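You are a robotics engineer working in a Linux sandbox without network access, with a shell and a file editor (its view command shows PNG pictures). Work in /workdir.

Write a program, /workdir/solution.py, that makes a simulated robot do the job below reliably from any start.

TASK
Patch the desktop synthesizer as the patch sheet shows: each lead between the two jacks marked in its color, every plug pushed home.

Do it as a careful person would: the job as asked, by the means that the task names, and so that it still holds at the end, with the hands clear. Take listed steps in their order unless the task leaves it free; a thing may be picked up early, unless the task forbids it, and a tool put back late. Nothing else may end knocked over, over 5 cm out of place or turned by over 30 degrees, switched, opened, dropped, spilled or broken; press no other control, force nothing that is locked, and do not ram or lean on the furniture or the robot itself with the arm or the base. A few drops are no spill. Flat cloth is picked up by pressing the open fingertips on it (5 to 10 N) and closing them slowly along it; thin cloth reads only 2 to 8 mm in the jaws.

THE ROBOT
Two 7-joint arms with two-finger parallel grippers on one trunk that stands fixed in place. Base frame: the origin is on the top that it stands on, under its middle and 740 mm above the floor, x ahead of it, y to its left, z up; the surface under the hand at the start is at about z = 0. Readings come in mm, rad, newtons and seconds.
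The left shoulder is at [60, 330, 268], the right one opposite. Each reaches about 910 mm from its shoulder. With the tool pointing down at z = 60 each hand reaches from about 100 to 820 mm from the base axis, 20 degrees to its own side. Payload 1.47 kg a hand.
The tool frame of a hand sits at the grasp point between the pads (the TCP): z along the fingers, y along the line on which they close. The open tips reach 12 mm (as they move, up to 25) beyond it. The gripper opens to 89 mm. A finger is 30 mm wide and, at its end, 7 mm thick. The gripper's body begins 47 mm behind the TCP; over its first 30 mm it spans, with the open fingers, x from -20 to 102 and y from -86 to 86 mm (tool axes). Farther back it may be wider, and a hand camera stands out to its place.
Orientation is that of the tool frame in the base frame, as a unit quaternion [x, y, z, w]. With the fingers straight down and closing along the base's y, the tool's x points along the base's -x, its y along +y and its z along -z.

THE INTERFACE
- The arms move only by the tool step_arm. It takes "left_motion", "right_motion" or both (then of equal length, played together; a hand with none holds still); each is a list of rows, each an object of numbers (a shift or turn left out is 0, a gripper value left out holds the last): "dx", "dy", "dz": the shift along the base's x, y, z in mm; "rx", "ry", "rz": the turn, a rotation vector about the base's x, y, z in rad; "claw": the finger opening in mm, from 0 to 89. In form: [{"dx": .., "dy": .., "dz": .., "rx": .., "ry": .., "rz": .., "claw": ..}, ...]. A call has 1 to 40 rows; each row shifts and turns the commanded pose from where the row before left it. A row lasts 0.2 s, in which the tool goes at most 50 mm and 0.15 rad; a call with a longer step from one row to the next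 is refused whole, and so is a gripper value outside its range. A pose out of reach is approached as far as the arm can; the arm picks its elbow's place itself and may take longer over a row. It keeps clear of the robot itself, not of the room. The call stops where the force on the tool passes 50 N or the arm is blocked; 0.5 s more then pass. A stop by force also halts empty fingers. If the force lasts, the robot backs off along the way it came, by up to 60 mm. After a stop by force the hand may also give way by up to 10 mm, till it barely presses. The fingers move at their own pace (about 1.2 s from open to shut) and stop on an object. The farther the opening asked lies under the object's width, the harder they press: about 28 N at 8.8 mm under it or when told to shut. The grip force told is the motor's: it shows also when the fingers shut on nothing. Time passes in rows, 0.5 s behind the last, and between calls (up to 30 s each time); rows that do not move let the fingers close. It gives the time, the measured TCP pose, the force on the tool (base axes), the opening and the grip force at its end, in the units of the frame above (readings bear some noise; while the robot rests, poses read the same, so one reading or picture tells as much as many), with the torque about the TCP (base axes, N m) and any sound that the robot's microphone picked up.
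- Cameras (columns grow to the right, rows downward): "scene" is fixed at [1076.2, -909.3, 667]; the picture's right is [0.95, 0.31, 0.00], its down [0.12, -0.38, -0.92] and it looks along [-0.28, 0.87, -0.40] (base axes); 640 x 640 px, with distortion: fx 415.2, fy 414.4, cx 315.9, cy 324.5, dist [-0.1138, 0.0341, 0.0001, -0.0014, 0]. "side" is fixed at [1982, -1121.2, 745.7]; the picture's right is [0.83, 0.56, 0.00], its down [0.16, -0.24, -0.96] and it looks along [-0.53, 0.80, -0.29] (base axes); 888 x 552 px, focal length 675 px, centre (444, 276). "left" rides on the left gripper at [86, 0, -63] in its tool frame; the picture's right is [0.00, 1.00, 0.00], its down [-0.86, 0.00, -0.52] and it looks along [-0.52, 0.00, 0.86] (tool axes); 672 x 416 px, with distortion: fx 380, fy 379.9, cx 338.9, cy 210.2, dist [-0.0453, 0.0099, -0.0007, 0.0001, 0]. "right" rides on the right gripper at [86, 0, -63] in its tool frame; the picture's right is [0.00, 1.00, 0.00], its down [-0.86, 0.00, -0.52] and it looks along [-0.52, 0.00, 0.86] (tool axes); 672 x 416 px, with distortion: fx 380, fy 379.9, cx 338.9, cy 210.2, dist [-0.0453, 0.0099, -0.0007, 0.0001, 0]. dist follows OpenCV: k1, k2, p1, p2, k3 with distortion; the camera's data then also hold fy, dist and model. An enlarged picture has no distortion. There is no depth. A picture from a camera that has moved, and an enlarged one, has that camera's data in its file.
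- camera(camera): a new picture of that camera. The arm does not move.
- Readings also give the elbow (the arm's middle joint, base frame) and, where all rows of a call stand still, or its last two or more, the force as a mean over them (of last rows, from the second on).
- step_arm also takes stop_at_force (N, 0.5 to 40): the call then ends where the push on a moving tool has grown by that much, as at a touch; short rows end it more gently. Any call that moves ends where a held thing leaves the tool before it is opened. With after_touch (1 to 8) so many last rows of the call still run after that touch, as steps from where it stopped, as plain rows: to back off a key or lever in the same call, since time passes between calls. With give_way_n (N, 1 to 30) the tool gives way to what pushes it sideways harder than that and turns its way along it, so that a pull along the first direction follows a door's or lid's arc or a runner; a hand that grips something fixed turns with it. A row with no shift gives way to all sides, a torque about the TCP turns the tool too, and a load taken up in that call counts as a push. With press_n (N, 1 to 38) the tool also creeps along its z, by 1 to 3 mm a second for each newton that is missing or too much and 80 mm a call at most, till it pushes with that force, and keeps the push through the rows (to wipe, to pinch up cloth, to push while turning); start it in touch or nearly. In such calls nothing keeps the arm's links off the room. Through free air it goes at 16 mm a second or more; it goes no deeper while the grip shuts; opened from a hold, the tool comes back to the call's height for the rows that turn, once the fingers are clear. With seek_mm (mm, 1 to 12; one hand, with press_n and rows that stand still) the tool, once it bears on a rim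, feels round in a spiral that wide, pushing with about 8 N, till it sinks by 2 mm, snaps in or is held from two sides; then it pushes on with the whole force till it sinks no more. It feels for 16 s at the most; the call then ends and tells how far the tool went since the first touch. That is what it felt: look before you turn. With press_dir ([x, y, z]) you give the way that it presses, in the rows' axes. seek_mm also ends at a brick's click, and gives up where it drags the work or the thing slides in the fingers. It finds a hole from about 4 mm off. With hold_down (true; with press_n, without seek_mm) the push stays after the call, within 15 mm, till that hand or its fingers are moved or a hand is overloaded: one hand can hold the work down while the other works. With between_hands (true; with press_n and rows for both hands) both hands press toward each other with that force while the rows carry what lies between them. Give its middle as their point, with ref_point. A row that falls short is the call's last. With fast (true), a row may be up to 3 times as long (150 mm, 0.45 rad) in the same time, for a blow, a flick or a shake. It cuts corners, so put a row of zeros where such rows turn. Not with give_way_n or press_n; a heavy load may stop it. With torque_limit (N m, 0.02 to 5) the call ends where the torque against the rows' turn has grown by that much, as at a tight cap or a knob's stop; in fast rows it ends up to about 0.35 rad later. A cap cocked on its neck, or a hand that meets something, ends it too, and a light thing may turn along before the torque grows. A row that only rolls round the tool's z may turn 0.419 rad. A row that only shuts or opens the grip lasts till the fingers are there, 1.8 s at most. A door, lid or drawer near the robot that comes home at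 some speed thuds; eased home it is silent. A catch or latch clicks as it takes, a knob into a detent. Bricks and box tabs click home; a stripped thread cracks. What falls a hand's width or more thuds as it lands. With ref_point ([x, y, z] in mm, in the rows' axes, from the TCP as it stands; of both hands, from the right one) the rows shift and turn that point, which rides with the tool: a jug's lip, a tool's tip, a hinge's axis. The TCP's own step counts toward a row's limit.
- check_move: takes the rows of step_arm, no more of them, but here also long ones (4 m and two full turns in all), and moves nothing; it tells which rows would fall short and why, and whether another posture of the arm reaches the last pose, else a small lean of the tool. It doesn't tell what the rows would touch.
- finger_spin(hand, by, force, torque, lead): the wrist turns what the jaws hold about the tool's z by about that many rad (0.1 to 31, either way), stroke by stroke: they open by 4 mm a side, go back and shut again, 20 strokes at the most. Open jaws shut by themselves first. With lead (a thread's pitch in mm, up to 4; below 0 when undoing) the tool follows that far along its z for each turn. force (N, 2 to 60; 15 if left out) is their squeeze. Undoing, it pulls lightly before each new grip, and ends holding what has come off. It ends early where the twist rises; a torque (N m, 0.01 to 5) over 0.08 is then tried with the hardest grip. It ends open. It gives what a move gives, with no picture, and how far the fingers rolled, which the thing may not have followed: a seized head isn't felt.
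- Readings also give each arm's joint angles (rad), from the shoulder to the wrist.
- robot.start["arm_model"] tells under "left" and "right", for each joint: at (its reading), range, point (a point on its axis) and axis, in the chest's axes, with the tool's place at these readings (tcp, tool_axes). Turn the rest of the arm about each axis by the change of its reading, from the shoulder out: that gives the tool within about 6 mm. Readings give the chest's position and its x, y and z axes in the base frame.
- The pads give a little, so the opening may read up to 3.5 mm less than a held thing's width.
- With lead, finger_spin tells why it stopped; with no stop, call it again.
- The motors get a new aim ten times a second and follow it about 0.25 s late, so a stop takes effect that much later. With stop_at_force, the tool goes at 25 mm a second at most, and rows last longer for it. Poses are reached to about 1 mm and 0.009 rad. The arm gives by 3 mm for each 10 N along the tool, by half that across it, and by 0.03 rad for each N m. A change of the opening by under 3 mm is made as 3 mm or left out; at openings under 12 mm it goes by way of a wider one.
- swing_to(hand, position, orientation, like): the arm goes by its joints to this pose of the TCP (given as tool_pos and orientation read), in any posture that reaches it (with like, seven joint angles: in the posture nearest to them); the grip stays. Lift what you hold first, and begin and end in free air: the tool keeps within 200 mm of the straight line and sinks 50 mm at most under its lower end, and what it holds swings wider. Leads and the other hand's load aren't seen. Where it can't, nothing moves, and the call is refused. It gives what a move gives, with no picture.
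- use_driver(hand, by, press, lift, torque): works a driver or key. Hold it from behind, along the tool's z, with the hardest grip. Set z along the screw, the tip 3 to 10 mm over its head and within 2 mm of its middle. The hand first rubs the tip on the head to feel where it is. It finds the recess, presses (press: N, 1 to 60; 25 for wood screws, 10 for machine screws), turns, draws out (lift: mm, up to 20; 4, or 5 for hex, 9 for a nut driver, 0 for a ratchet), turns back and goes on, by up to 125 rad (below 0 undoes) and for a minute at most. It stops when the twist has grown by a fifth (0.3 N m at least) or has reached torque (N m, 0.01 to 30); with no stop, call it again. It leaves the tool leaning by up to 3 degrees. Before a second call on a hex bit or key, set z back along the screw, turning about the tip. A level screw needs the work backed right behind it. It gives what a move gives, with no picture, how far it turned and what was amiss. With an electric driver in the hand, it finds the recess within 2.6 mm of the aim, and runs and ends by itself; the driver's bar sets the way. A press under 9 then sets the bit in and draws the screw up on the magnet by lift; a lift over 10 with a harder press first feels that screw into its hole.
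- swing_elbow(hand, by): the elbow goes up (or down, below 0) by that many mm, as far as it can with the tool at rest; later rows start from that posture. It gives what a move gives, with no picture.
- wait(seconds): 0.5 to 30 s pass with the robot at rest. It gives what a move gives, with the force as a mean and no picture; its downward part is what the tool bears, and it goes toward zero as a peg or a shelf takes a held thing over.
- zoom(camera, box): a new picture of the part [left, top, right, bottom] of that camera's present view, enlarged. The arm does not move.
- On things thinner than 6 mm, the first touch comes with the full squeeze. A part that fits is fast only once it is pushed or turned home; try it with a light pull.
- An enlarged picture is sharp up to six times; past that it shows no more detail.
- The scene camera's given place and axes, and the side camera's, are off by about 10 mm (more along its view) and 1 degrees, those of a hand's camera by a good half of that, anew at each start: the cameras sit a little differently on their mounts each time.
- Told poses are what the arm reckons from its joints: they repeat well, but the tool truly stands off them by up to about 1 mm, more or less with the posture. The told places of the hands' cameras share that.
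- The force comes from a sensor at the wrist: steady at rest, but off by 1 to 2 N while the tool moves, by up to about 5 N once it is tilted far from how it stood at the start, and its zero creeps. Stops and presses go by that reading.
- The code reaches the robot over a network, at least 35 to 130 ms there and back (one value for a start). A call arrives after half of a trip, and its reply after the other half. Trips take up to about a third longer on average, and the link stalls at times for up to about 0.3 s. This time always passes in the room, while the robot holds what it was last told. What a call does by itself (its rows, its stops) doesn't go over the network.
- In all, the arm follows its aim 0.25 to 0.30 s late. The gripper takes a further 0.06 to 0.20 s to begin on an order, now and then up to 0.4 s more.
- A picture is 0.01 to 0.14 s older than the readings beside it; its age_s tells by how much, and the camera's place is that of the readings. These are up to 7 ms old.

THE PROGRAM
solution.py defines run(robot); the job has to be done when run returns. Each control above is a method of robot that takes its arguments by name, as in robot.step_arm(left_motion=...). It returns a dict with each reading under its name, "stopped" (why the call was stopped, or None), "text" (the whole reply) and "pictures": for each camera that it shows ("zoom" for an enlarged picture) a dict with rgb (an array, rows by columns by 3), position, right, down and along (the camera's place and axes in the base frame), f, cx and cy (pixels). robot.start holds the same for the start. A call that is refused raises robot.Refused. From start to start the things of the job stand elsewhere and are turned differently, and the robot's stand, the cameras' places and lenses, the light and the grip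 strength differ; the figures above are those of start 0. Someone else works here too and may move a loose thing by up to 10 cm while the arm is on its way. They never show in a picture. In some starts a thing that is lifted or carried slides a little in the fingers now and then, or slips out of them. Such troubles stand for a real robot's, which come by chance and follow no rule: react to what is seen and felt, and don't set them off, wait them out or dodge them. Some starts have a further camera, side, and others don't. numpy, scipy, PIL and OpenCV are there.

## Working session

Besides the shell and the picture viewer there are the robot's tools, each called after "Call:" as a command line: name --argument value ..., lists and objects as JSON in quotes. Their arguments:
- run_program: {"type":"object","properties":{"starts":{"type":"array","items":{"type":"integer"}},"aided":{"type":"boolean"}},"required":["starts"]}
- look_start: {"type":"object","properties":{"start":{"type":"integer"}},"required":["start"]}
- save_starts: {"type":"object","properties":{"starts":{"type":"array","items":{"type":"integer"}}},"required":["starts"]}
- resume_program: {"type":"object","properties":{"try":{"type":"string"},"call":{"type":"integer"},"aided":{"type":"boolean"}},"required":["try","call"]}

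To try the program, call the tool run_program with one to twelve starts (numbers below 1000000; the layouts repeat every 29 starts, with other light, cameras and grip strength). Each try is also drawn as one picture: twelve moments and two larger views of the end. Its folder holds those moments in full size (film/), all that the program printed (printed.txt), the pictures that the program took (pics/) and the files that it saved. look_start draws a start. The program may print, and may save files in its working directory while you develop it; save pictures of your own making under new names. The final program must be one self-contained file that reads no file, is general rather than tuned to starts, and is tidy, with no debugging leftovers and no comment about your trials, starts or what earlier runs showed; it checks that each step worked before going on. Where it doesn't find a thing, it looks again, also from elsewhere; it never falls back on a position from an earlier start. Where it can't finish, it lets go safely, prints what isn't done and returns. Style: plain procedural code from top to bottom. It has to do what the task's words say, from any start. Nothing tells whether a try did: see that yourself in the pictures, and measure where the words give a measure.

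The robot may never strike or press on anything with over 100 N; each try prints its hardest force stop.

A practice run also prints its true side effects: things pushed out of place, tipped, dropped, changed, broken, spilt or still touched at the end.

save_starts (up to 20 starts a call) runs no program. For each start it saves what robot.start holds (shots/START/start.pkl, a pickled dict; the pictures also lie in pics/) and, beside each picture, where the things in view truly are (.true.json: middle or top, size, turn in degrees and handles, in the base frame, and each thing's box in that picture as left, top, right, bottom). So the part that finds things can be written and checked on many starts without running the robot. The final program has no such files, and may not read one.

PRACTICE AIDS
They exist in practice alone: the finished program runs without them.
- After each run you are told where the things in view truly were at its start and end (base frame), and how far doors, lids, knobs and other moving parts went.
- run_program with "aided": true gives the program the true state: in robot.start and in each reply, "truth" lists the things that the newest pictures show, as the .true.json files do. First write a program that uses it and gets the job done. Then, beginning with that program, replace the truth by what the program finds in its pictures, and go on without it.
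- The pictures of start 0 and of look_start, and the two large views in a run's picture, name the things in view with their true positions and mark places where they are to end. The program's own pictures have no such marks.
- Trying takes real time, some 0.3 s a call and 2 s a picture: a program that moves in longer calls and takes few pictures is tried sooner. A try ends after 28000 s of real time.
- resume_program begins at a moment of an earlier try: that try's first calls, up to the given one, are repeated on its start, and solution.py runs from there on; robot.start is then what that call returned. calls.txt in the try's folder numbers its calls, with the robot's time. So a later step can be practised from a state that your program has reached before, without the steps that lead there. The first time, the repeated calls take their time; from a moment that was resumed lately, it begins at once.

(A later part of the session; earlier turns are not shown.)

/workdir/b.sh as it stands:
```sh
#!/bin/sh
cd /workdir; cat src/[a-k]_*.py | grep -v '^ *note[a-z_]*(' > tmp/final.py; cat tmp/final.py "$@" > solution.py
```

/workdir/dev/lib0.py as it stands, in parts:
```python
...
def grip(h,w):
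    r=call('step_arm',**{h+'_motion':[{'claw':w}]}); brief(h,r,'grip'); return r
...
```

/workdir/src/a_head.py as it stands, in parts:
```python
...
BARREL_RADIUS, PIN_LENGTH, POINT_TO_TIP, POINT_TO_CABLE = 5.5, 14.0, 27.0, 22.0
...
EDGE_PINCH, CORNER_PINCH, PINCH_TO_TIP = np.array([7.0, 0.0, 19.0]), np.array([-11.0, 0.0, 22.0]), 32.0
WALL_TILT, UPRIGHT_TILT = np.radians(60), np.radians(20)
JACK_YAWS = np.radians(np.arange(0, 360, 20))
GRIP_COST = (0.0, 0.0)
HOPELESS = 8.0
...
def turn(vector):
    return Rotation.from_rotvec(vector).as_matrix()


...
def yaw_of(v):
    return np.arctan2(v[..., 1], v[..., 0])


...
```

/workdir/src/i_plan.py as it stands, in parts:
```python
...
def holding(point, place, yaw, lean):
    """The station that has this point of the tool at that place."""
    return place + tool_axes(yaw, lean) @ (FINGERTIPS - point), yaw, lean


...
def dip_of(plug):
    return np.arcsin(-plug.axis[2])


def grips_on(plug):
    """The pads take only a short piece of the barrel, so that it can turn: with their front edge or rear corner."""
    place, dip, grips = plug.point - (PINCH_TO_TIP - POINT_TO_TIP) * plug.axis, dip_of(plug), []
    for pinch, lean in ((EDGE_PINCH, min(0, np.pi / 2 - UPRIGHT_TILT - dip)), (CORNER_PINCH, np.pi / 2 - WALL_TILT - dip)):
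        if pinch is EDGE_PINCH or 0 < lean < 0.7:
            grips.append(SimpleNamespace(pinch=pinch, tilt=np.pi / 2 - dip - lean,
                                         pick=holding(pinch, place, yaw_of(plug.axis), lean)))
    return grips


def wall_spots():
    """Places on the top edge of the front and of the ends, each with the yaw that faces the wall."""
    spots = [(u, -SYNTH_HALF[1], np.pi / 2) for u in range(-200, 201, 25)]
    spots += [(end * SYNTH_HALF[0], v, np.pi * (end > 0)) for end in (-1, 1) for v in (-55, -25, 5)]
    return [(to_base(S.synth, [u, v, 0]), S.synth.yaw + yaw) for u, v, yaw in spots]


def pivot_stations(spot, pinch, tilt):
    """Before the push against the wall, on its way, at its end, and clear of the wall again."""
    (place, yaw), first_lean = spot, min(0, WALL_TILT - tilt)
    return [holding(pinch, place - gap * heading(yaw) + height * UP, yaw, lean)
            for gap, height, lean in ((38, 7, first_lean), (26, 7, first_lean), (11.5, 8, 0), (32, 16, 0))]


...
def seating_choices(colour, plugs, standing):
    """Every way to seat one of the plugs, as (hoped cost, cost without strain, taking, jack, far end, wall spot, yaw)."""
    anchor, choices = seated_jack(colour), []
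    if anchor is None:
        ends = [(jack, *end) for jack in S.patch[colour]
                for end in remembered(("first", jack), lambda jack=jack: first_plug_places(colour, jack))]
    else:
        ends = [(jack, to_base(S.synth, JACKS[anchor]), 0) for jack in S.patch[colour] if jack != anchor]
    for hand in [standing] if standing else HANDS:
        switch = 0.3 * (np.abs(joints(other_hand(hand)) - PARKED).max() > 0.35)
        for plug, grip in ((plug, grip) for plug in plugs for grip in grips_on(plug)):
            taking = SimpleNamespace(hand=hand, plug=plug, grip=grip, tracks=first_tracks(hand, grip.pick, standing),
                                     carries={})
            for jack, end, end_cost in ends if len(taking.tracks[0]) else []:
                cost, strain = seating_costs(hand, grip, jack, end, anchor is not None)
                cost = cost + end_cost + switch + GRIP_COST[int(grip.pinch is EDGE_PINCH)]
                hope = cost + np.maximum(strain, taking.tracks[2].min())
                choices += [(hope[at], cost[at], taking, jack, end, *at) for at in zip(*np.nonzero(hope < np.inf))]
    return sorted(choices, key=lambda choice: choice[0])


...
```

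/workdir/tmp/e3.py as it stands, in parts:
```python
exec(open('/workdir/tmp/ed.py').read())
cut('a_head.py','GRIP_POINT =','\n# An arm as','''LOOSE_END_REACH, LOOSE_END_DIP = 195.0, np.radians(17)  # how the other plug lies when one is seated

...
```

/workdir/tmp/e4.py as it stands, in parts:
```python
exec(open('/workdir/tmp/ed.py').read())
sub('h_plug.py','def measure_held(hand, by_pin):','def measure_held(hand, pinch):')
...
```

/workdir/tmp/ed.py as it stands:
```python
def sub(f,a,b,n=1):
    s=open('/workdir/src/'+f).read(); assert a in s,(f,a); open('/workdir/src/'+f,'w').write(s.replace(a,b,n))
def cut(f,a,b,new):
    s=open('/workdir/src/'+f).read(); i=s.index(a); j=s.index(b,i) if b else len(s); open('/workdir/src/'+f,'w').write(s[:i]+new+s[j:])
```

```bash
cd /workdir; cat tmp/t8.py; cat > tmp/e.py <<'E'
exec(open('/workdir/tmp/ed.py').read())
cut('i_plan.py','def grips_on(plug):','def wall_spots','''def grips_on(plug):
    """The pads take only a short piece of the barrel, with their rear corner, so that it can turn."""
    place, dip, grips = plug.point - (PINCH_TO_TIP - POINT_TO_TIP) * plug.axis, dip_of(plug), []
    for tilt, cost in GRIP_TILTS:
        lean = max(-0.1, np.pi / 2 - tilt - dip)
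        if lean < 0.75:
            grips.append(SimpleNamespace(pinch=CORNER_PINCH, tilt=np.pi / 2 - dip - lean, cost=cost,
                                         pick=holding(CORNER_PINCH, place, yaw_of(plug.axis), lean)))
    return grips


''')
sub('i_plan.py','GRIP_COST[int(grip.pinch is EDGE_PINCH)]','grip.cost')
sub('a_head.py','GRIP_COST = (0.0, 0.0)','GRIP_TILTS = ((np.radians(58), 0.0), (np.radians(70), 0.6))')
sub('i_plan.py','min(0, WALL_TILT - tilt)','0')
E
python3 tmp/e.py; ./b.sh dev/truth.py; (python3 tmp/t8.py 0 2 1 4 5 6 > tmp/o1.txt & python3 tmp/t8.py 7 8 10 11 13 14 > tmp/o2.txt; wait); cat tmp/o1.txt tmp/o2.txt | cut -c1-200
```

```text
import sys; sys.path.insert(0,'/workdir')
import pickle,time,glob,numpy as np,cv2,json
import solution as m
from types import SimpleNamespace as NS
np.set_printoptions(precision=1,suppress=True,linewidth=170)
S=m.S
exec('\n'.join(l for l in open('/workdir/dev/notes.py').read().split('def note_held')[0].split('def describe')[1:]).join(['def describe','']),m.__dict__)
for s in map(int,sys.argv[1:]):
    d=pickle.load(open(f'/workdir/runs/016_start{s}/views/survey.pkl','rb'))
    m.get_ready(NS(start=pickle.load(open(f'/workdir/shots/{s}/start.pkl','rb'))))
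    S.synth,S.sheet,S.mount,S.reading,S.patch=d['synth'],d['sheet'],d['mount'],d['reading'],d['patch']; S.free_height=190
    T=[v.truth for v in d['views']+d['cal']]+[S.robot.start.get('truth')]+[json.load(open(f)) for f in glob.glob(f'/workdir/shots/{s}/pics/*.true.json')]
    T=[t if not isinstance(t,dict) else t.get('things') for t in T]
    S.lying={c:m.true_plugs(T,c) for c in m.COLOURS}
    for c,p in S.lying.items():
        if len(p)==1: p.append(NS(point=p[0].point-294*p[0].axis,axis=-p[0].axis))
    def lane(c,a,b,w):
        A,B=S.lying[a],S.lying[b]
        S.lying[c]=[NS(point=p.point+w*(min(B,key=lambda o:np.linalg.norm(o.point-p.point)).point-p.point),axis=p.axis) for p in A]
    lane('pink','yellow','blue',.5); lane('white','yellow','blue',-.5); lane('purple','red','green',-1)
    pts=[p.point[:2] for P in S.lying.values() for p in P]+[m.foot_of(h)[:2] for h in m.HANDS]
    S.table=cv2.convexHull(np.array(pts,np.float32))
    S.moves=dict.fromkeys(S.patch,0)
    print('start',s,'feet',np.array([m.to_frame(S.synth,m.foot_of(h)) for h in m.HANDS])[:,:2].ravel())
    if 'DBG' in __import__('os').environ: exec(open('/workdir/tmp/dbg.py').read()); break
    for c in m.lead_order():
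        for k in range(4):
            if not m.loose_count(c): break
            t=time.time(); p=m.choose_plan(c,S.lying[c])
            print('  %-6s'%c,p and m.describe(p),'%.1fs'%(time.time()-t))
            if p is None: break
            S.reading=dict(S.reading); S.reading[p.hand+'_joint angles']=p.posture; S.reading[m.other_hand(p.hand)+'_joint angles']=m.PARKED
            if p.jack is None: S.lying[c]=p.laid; S.moves[c]+=1; continue
            S.seated[p.jack]=c
            S.lying[c]=p.laid
        for j in S.patch[c]: S.seated[j]=c
        S.lying[c]=[]
start 0 feet [ 214.9  347.4 -445.   342.3]
  red    left j1 2.85 corner58 wall(-200,-80) yaw 140 H 330 rest [ -31. -154.  -41.] -16 4.0s
  red    left j2 1.63 corner58 wall(-225,5) yaw -20 H 115  0.2s
  orange right j5 5.07 corner58 wall(0,-80) yaw -20 H 330 rest [-142. -180.  -41.] -144 6.6s
  orange right j4 2.61 corner58 wall(0,-80) yaw -100 H 115  0.3s
  yellow left j3 5.02 corner58 wall(-50,-80) yaw 80 H 330 rest [-174. -212.  -41.] -133 4.9s
  yellow right j8 2.36 corner58 wall(0,-80) yaw -20 H 115  0.2s
  green  right j7 4.03 corner58 wall(0,-80) yaw 0 H 330 rest [-190. -225.  -41.] -143 6.1s
  green  right j10 1.90 corner58 wall(50,-80) yaw -20 H 115  0.5s
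  pink   left j14 5.10 corner58 wall(225,5) yaw 140 H 330 rest [ 190. -193.  -41.] -98 6.1s
  pink   left j9 3.41 corner58 wall(25,-80) yaw -100 H 115  0.4s
  purple right j12 7.85 corner58 wall(75,-80) yaw 60 H 330 rest [ -82. -225.  -41.] -139 7.4s
  purple left j13 5.97 corner58 wall(-75,-80) yaw -160 H 115  0.8s
  blue   left j11 5.55 corner58 wall(125,-80) yaw 80 H 330 rest [ -12. -212.  -41.] -135 5.1s
  blue   left j17 4.04 corner58 wall(-75,-80) yaw -20 H 115  0.6s
  white  left j18 5.16 corner58 wall(225,5) yaw -100 H 390 rest [347. -90. -41.] -44 4.0s
  white  left j15 2.88 corner58 wall(225,-55) yaw -100 H 115  0.2s
start 2 feet [ 437.1  299.3 -218.2  377.4]
  red    right j1 3.59 corner58 wall(-200,-80) yaw 80 H 330 rest [ -31. -154.  -41.] -16 2.9s
  red    right j2 1.59 corner58 wall(-225,5) yaw -20 H 115  0.2s
  orange right j4 4.61 corner58 wall(75,-80) yaw 20 H 330 rest [ -48. -225.  -41.] -119 5.6s
  orange right j5 2.34 corner58 wall(-25,-80) yaw -20 H 115  0.4s
  yellow left j8 5.47 corner58 wall(-50,-80) yaw -120 H 330 rest [ 100. -130.  -41.] -15 6.0s
  yellow right j3 3.40 corner58 wall(50,-80) yaw -60 H 115  0.3s
  green  right j7 4.03 corner58 wall(0,-80) yaw 0 H 330 rest [-190. -225.  -41.] -143 4.5s
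  green  right j10 1.87 corner58 wall(50,-80) yaw -20 H 115  0.2s
  pink   left j9 4.47 corner58 wall(225,5) yaw -100 H 330 rest [ 131. -154.  -41.] -105 5.8s
  pink   right j14 1.89 corner58 wall(100,-80) yaw 20 H 115  0.2s
  purple right j12 6.39 corner58 wall(100,-80) yaw -40 H 330 rest [ -82. -225.  -41.] -142 4.1s
  purple right j13 3.99 corner58 wall(150,-80) yaw -100 H 115  0.2s
  blue   left j11 5.04 corner58 wall(150,-80) yaw 80 H 330 rest [  38. -219.  -41.] -126 6.9s
  blue   right j17 2.18 corner58 wall(150,-80) yaw -20 H 115  0.3s
  white  left j15 3.89 corner58 wall(225,5) yaw -120 H 330 rest [ 239. -154.  -41.] -81 5.5s
  white  right j18 2.20 corner58 wall(200,-80) yaw -20 H 115  0.3s
start 1 feet [-530.5 -140.4  128.  -184. ]
  white  right j15 11.31 corner70 wall(-150,-80) yaw 80 H 330 rest [ -28. -225.  -41.] -61 2.2s
  white  move left 8.87 [array([-125.,  -26.])] 0.9s
  white  move left 7.93 [array([-125.,  -26.])] 1.8s
  white  move left 7.93 [array([-125.,  -26.])] 1.4s
  blue   right j11 8.43 corner58 wall(-150,-80) yaw 80 H 470 rest [ -12. -212.  -41.] -52 4.3s
  blue   None 0.6s
  purple left j12 6.07 corner58 wall(-25,-80) yaw 100 H 343 rest [-179.  -26.    9.] 155 2.9s
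  purple right j13 4.73 corner58 wall(-125,-80) yaw -160 H 115  1.1s
  pink   right j14 8.77 corner70 wall(-225,-55) yaw 60 H 343 rest [-103.  -26.    9.] 53 1.7s
  pink   left j9 2.42 corner58 wall(-25,-80) yaw 140 H 115  0.2s
  green  right j7 6.95 corner58 wall(-125,-80) yaw 80 H 330 rest [-280. -106.  -41.] -179 3.5s
  green  left j10 4.90 corner58 wall(-200,-80) yaw -120 H 115  0.4s
  yellow move right 2.26 [array([-336.,  -69.]), array([ -60., -170.])] 3.9s
  yellow right j3 6.04 corner58 wall(-200,-80) yaw 100 H 330 rest [ -74. -212.  -41.] -46 0.7s
  yellow right j8 5.66 corner58 wall(-175,-80) yaw -120 H 115  0.3s
  orange right j4 6.26 corner58 wall(-175,-80) yaw 140 H 330 rest [ -48. -225.  -41.] -45 3.3s
  orange right j5 5.86 corner58 wall(-200,-80) yaw -160 H 115  0.2s
  red    right j1 4.49 corner58 wall(-200,-80) yaw 80 H 330 rest [-369. -154.  -41.] -164 4.9s
  red    move left 4.64 [array([-369.,   41.])] 1.1s
  red    right j2 3.87 corner58 wall(-225,5) yaw -160 H 115  0.5s
start 4 feet [-192.  -204.2  462.1 -115.6]
  red    None 3.7s
  orange left j4 11.07 corner70 wall(75,-80) yaw 20 H 470 rest [ -48. -225.  -41.] -119 2.7s
  orange None 0.6s
  yellow left j8 6.45 corner58 wall(100,-80) yaw -20 H 390 rest [ -38. -187.  -41.] -138 2.9s
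  yellow move right 5.51 [array([ -38., -187.])] 0.6s
  yellow right j3 6.63 corner58 wall(75,-80) yaw -60 H 115  0.4s
  green  None 3.7s
  pink   left j14 3.91 corner58 wall(150,-80) yaw 60 H 390 rest [  -6. -193.  -41.] -146 2.7s
  pink   left j9 3.90 corner58 wall(175,-80) yaw -40 H 115  0.2s
  purple None 3.3s
  blue   left j11 6.04 corner58 wall(150,-80) yaw 80 H 330 rest [ -12. -212.  -41.] -139 4.0s
  blue   left j17 3.06 corner58 wall(150,-80) yaw -20 H 115  0.2s
  white  right j15 5.38 corner70 wall(125,-80) yaw -100 H 330 rest [265. -56. -41.] 18 4.7s
  white  left j18 2.30 corner70 wall(200,-80) yaw -20 H 115  0.6s
start 5 feet [ 288.9  367.  -370.4  337.5]
  red    right j1 3.40 corner58 wall(-200,-80) yaw 80 H 330 rest [ -62. -194.  -41.] -33 6.5s
  red    right j2 1.90 corner58 wall(-75,-80) yaw -20 H 115  0.2s
  orange right j4 4.32 corner58 wall(-125,-80) yaw 40 H 330 rest [  23. -154.  -41.] -18 4.2s
  orange right j5 1.78 corner58 wall(-25,-80) yaw -20 H 115  0.2s
  yellow left j3 5.54 corner58 wall(50,-80) yaw 80 H 330 rest [ -74. -212.  -41.] -126 8.2s
  yellow right j8 2.37 corner58 wall(0,-80) yaw -20 H 115  0.2s
  green  right j7 3.83 corner58 wall(0,-80) yaw 0 H 330 rest [-190. -225.  -41.] -143 4.3s
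  green  right j10 1.77 corner58 wall(50,-80) yaw -20 H 115  0.2s
  pink   left j14 5.39 corner58 wall(125,-80) yaw 80 H 390 rest [  -6. -193.  -41.] -143 8.2s
  pink   left j9 3.02 corner58 wall(25,-80) yaw -100 H 115  0.4s
  purple right j12 6.74 corner58 wall(100,-80) yaw -40 H 330 rest [ -82. -225.  -41.] -142 4.8s
  purple right j13 4.20 corner58 wall(125,-80) yaw -100 H 115  0.2s
  blue   left j11 5.32 corner58 wall(125,-80) yaw 80 H 330 rest [ -12. -212.  -41.] -135 4.6s
  blue   right j17 2.36 corner58 wall(150,-80) yaw 40 H 115  0.2s
  white  left j18 4.72 corner58 wall(225,5) yaw -120 H 330 rest [ 316. -130.  -41.] -63 4.5s
  white  left j15 2.86 corner58 wall(225,-55) yaw -100 H 115  0.6s
start 6 feet [-507.2 -184.1  152.8 -179.6]
  white  move right 2.05 [array([-336.,  -69.]), array([ -60., -170.])] 3.2s
  white  left j15 9.92 corner58 wall(50,-80) yaw 60 H 344 rest [-125.  -26.    9.] 157 0.9s
  white  move left 8.17 [array([ -28., -225.])] 1.6s
  white  move left 8.17 [array([ -28., -225.])] 1.0s
  blue   right j11 7.65 corner58 wall(-150,-80) yaw 80 H 390 rest [ -12. -212.  -41.] -52 3.3s
  blue   move left 5.78 [array([ -12., -212.])] 0.7s
  blue   left j17 6.83 corner58 wall(-75,-80) yaw 100 H 115  0.3s
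  purple left j12 5.38 corner58 wall(0,-80) yaw 100 H 344 rest [-179.  -26.    9.] 157 3.8s
  purple right j13 4.59 corner58 wall(-125,-80) yaw -160 H 116  1.1s
  pink   right j14 8.71 corner58 wall(-75,-80) yaw 60 H 344 rest [-103.  -26.    9.] 125 2.8s
  pink   left j9 1.61 corner58 wall(-25,-80) yaw 120 H 116  0.2s
  green  right j7 6.04 corner58 wall(-150,-80) yaw 120 H 330 rest [   6. -225.  -41.] -41 3.7s
  green  move left 5.79 [array([   6., -225.])] 0.7s
  green  move left 5.29 [array([   6., -225.])] 0.5s
  green  move left 5.29 [array([   6., -225.])] 1.1s
  yellow move right 1.98 [array([-336.,  -69.]), array([ -60., -170.])] 5.4s
  yellow right j3 5.72 corner58 wall(-175,-80) yaw 120 H 330 rest [ -26. -193.  -41.] -35 0.9s
  yellow right j8 5.44 corner58 wall(-200,-80) yaw -120 H 115  0.2s
  orange right j5 5.61 corner58 wall(-200,-80) yaw -160 H 330 rest [ -42. -180.  -41.] -35 3.4s
  orange right j4 3.11 corner58 wall(-175,-80) yaw -140 H 115  0.3s
  red    right j1 4.03 corner58 wall(-200,-80) yaw 80 H 330 rest [-395.  -56.  -41.] 167 3.5s
  red    right j2 3.64 corner58 wall(-225,5) yaw -160 H 115  0.3s
start 7 feet [ 230.7  423.  -419.7  311. ]
  red    right j1 3.55 corner58 wall(-200,-80) yaw 100 H 330 rest [ -31. -154.  -41.] -16 3.1s
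  red    right j2 1.72 corner58 wall(-225,5) yaw -20 H 115  0.2s
  orange right j4 4.84 corner70 wall(125,-80) yaw 40 H 330 rest [  -8. -194.  -41.] -124 4.0s
  orange right j5 2.20 corner58 wall(-25,-80) yaw -20 H 115  0.2s
  yellow left j3 5.86 corner58 wall(125,-80) yaw 80 H 330 rest [ -26. -193.  -41.] -130 6.7s
  yellow right j8 2.58 corner58 wall(0,-80) yaw -20 H 115  0.3s
  green  right j7 4.57 corner58 wall(0,-80) yaw 0 H 330 rest [-190. -225.  -41.] -143 4.3s
  green  right j10 1.79 corner58 wall(50,-80) yaw -20 H 115  0.2s
  pink   left j14 5.39 corner58 wall(125,-80) yaw 100 H 330 rest [  -6. -193.  -41.] -143 7.8s
  pink   left j9 3.13 corner58 wall(25,-80) yaw -100 H 115  0.3s
  purple right j12 6.95 corner58 wall(100,-80) yaw -40 H 330 rest [-122. -194.  -41.] -155 4.3s
  purple right j13 4.26 corner58 wall(125,-80) yaw -100 H 115  0.2s
  blue   left j11 5.73 corner58 wall(100,-80) yaw 80 H 330 rest [ -60. -193.  -41.] -146 4.1s
  blue   right j17 2.49 corner58 wall(125,-80) yaw 60 H 115  0.3s
  white  left j18 4.72 corner58 wall(225,-55) yaw -100 H 330 rest [366.  58. -41.] 40 2.9s
  white  left j15 2.74 corner58 wall(225,-55) yaw -100 H 115  0.3s
start 8 feet [-507.3 -150.1  152.  -181.5]
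  white  move right 2.28 [array([-336.,  -69.]), array([ -60., -170.])] 2.6s
  white  right j15 9.86 corner58 wall(-150,-80) yaw 100 H 330 rest [ -28. -225.  -41.] -61 0.9s
  white  move left 8.23 [array([ -28., -225.])] 0.7s
  white  move left 8.22 [array([ -28., -225.])] 0.8s
  blue   right j11 7.64 corner58 wall(-150,-80) yaw 80 H 390 rest [ -12. -212.  -41.] -52 2.9s
  blue   move left 5.84 [array([ -12., -212.])] 0.6s
  blue   move left 5.44 [array([ -12., -212.])] 0.6s
  blue   move left 5.44 [array([ -12., -212.])] 0.6s
  purple left j12 5.38 corner58 wall(0,-80) yaw 100 H 345 rest [-179.  -26.    9.] 157 3.6s
  purple left j13 3.12 corner58 wall(-125,-80) yaw -40 H 116  0.4s
  pink   right j14 9.00 corner58 wall(-75,-80) yaw 60 H 345 rest [-103.  -26.    9.] 125 2.4s
  pink   left j9 1.60 corner58 wall(-25,-80) yaw 120 H 116  0.4s
  green  right j7 6.08 corner58 wall(-125,-80) yaw 120 H 330 rest [   6. -225.  -41.] -44 3.7s
  green  move left 6.19 [array([   6., -225.])] 0.5s
  green  move left 5.40 [array([   6., -225.])] 0.5s
  green  move left 5.40 [array([   6., -225.])] 0.5s
  yellow move right 2.26 [array([-336.,  -69.]), array([ -60., -170.])] 4.1s
  yellow right j3 5.73 corner58 wall(-175,-80) yaw 120 H 330 rest [ -26. -193.  -41.] -35 0.9s
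  yellow right j8 5.45 corner58 wall(-200,-80) yaw -120 H 115  0.2s
  orange right j5 5.61 corner58 wall(-200,-80) yaw -160 H 330 rest [ -42. -180.  -41.] -35 3.0s
  orange right j4 3.11 corner58 wall(-175,-80) yaw -140 H 115  0.3s
  red    right j1 4.07 corner58 wall(-200,-80) yaw 80 H 330 rest [-338. -194.  -41.] -147 3.2s
  red    move left 4.53 [array([-369.,   42.])] 0.8s
  red    right j2 3.85 corner58 wall(-225,5) yaw -160 H 115  0.3s
start 10 feet [ 346.1  336.  -308.6  419.9]
  red    right j1 3.53 corner58 wall(-200,-80) yaw 80 H 330 rest [ -31. -154.  -41.] -16 2.9s
  red    right j2 1.65 corner58 wall(-225,5) yaw -20 H 115  0.3s
  orange right j4 4.48 corner58 wall(-125,-80) yaw 40 H 330 rest [  23. -154.  -41.] -18 3.9s
  orange right j5 1.81 corner58 wall(-25,-80) yaw -20 H 115  0.2s
  yellow left j3 5.88 corner58 wall(100,-80) yaw 80 H 330 rest [ -26. -193.  -41.] -127 5.4s
  yellow right j8 2.53 corner58 wall(0,-80) yaw -20 H 115  0.2s
  green  right j10 5.09 corner58 wall(75,-80) yaw -20 H 330 rest [ -82. -161.  -41.] -154 5.6s
  green  right j7 2.88 corner58 wall(100,-80) yaw -100 H 115  0.2s
  pink   left j14 5.00 corner58 wall(125,-80) yaw 80 H 330 rest [  -6. -193.  -41.] -143 4.1s
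  pink   left j9 2.99 corner58 wall(50,-80) yaw -100 H 115  0.3s
  purple right j12 7.37 corner58 wall(75,-80) yaw -40 H 330 rest [-153. -154.  -41.] -166 4.5s
  purple right j13 4.27 corner58 wall(125,-80) yaw -100 H 115  0.4s
  blue   left j11 5.28 corner58 wall(100,-80) yaw 80 H 330 rest [ -60. -193.  -41.] -146 4.8s
  blue   right j17 2.44 corner58 wall(150,-80) yaw 40 H 115  0.3s
  white  left j18 4.70 corner58 wall(225,5) yaw -120 H 330 rest [ 316. -130.  -41.] -63 4.2s
  white  left j15 2.81 corner58 wall(225,-55) yaw -100 H 115  0.3s
start 11 feet [ 338.6  340.  -318.5  401.7]
  red    right j1 3.46 corner58 wall(-200,-80) yaw 80 H 330 rest [ -31. -154.  -41.] -16 3.5s
  red    right j2 1.65 corner58 wall(-225,5) yaw -20 H 115  0.2s
  orange right j4 4.33 corner58 wall(-125,-80) yaw 40 H 330 rest [  23. -154.  -41.] -18 3.7s
  orange right j5 1.75 corner58 wall(-25,-80) yaw -20 H 115  0.2s
  yellow left j3 5.69 corner58 wall(-50,-80) yaw -60 H 343 rest [ 71. -26.   9.] 28 7.1s
  yellow right j8 2.08 corner58 wall(0,-80) yaw -20 H 115  0.2s
  green  right j7 4.62 corner58 wall(0,-80) yaw 0 H 330 rest [-230. -194.  -41.] -155 4.6s
  green  right j10 1.84 corner58 wall(50,-80) yaw -20 H 115  0.2s
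  pink   left j14 4.97 corner58 wall(125,-80) yaw 80 H 330 rest [  -6. -193.  -41.] -143 8.8s
  pink   left j9 2.99 corner58 wall(50,-80) yaw -100 H 115  0.4s
  purple right j12 6.86 corner58 wall(100,-80) yaw -40 H 330 rest [-122. -194.  -41.] -155 4.4s
  purple right j13 4.22 corner58 wall(125,-80) yaw -100 H 115  0.2s
  blue   left j11 5.31 corner58 wall(125,-80) yaw 80 H 330 rest [ -12. -212.  -41.] -135 6.1s
  blue   right j17 2.41 corner58 wall(150,-80) yaw 40 H 115  0.3s
  white  left j18 4.63 corner58 wall(225,5) yaw -120 H 330 rest [ 316. -130.  -41.] -63 3.3s
  white  left j15 2.83 corner58 wall(225,-55) yaw -100 H 115  0.5s
start 13 feet [-528.7 -118.1  127.2 -191.8]
  white  move right 2.28 [array([-336.,  -69.]), array([ -60., -170.])] 3.0s
  white  right j15 9.86 corner58 wall(-150,-80) yaw 100 H 330 rest [ -28. -225.  -41.] -61 1.0s
  white  move left 9.02 [array([ -99., -154.])] 0.6s
  white  move left 8.24 [array([ -99., -154.])] 1.1s
  blue   right j11 7.79 corner58 wall(-200,-80) yaw 60 H 330 rest [ -60. -193.  -41.] -51 3.0s
  blue   move left 5.46 [array([ -60., -193.])] 0.8s
  blue   left j17 6.86 corner58 wall(-75,-80) yaw 100 H 115  0.5s
  purple left j12 5.75 corner58 wall(0,-80) yaw 100 H 343 rest [-179.  -26.    9.] 157 2.8s
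  purple left j13 3.34 corner58 wall(-125,-80) yaw -40 H 115  0.5s
  pink   right j14 10.14 corner58 wall(-100,-80) yaw 60 H 343 rest [-103.  -26.    9.] 114 2.5s
  pink   left j9 1.62 corner58 wall(-25,-80) yaw 120 H 115  0.3s
  green  right j7 6.98 corner58 wall(-125,-80) yaw 80 H 330 rest [-280. -106.  -41.] -179 3.3s
  green  left j10 4.89 corner58 wall(-200,-80) yaw -120 H 115  0.2s
  yellow move right 2.26 [array([-336.,  -69.]), array([ -60., -170.])] 3.8s
  yellow right j3 6.11 corner58 wall(-200,-80) yaw 100 H 330 rest [ -74. -212.  -41.] -46 0.7s
  yellow right j8 5.55 corner58 wall(-175,-80) yaw -120 H 115  0.3s
  orange right j4 6.41 corner58 wall(-150,-80) yaw 140 H 330 rest [ -48. -225.  -41.] -50 2.8s
  orange move left 5.75 [array([ -48., -225.])] 0.9s
  orange left j5 6.64 corner58 wall(-150,-80) yaw -60 H 115  0.3s
  red    right j1 4.72 corner58 wall(-200,-80) yaw 80 H 330 rest [-369. -154.  -41.] -164 4.2s
  red    move left 4.58 [array([-369.,   42.])] 0.9s
  red    right j2 3.87 corner58 wall(-225,5) yaw -160 H 115  0.3s
start 14 feet [ 352.9  410.2 -301.6  325. ]
  red    right j1 3.82 corner58 wall(-200,-80) yaw 80 H 330 rest [ -62. -194.  -41.] -33 3.6s
  red    right j2 2.00 corner58 wall(-75,-80) yaw -20 H 115  0.2s
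  orange right j4 4.19 corner58 wall(75,-80) yaw 20 H 330 rest [ -48. -225.  -41.] -119 5.4s
  orange right j5 2.05 corner58 wall(-25,-80) yaw -20 H 115  0.2s
  yellow left j8 5.94 corner58 wall(-50,-80) yaw -120 H 390 rest [ 100. -130.  -41.] -15 6.6s
  yellow right j3 3.37 corner58 wall(50,-80) yaw -60 H 115  0.4s
  green  right j7 4.42 corner58 wall(0,-80) yaw 20 H 470 rest [-190. -225.  -41.] -143 4.5s
  green  right j10 1.74 corner58 wall(50,-80) yaw -20 H 115  0.2s
  pink   left j14 4.64 corner58 wall(225,5) yaw 140 H 330 rest [ 230. -162.  -41.] -87 5.9s
  pink   right j9 3.07 corner58 wall(200,-80) yaw -100 H 115  0.3s
  purple right j13 6.29 corner58 wall(225,5) yaw -160 H 330 rest [ 168. -161.  -41.] -105 4.8s
  purple right j12 2.74 corner58 wall(150,-80) yaw -100 H 115  0.3s
  blue   left j11 6.41 corner58 wall(225,-25) yaw 80 H 330 rest [ 176. -162.  -41.] -103 6.8s
  blue   right j17 2.26 corner58 wall(150,-80) yaw -20 H 115  0.3s
  white  left j15 4.36 corner58 wall(225,5) yaw -140 H 330 rest [ 239. -154.  -41.] -81 6.3s
  white  right j18 2.29 corner58 wall(200,-80) yaw -20 H 115  0.3s
```

```bash
cd /workdir; for f in dev/e[1-9].py dev/x1.py; do echo "## $f"; grep -n -i -E 'hole|jack|arc|pivot' $f | cut -c1-170 | head -6; done
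```

```text
## dev/e1.py
## dev/e2.py
## dev/e3.py
## dev/e4.py
17:    R=frame(180,-a); J=jack0(1,0); tipv=g+s*np.array([np.sin(np.radians(a)),0,np.cos(np.radians(a))])
## dev/e5.py
## dev/e6.py
## dev/e7.py
## dev/e8.py
32:    R=frame(-1.4,-a); J=jack0(1,2)
34:    c,t=tipin(h,name); print('jack',J)
## dev/e9.py
13:    R=frame(-1.4,-a); J=jack0(1,2)
## dev/x1.py
13:    hand=plan.hand; a,b,c=plan.pivot; tl('start',hand,X.colour)
15:        glide(hand,[station_pose((a[0]+(b[0]-a[0])*s,a[1],0))],5,stop_at_force=12); tl('pivot %.2f'%s,hand,X.colour)
19:def push_in(hand, colour, jack):
20:    hole, tip, sight = aim(hand, colour, jack)
22:    glide(hand, [tip_pose(tip, axes, hole + 2.5 * UP)], 4)
23:    settle(hand, tip_pose(tip, axes, hole + 2.5 * UP), 0.5)
```

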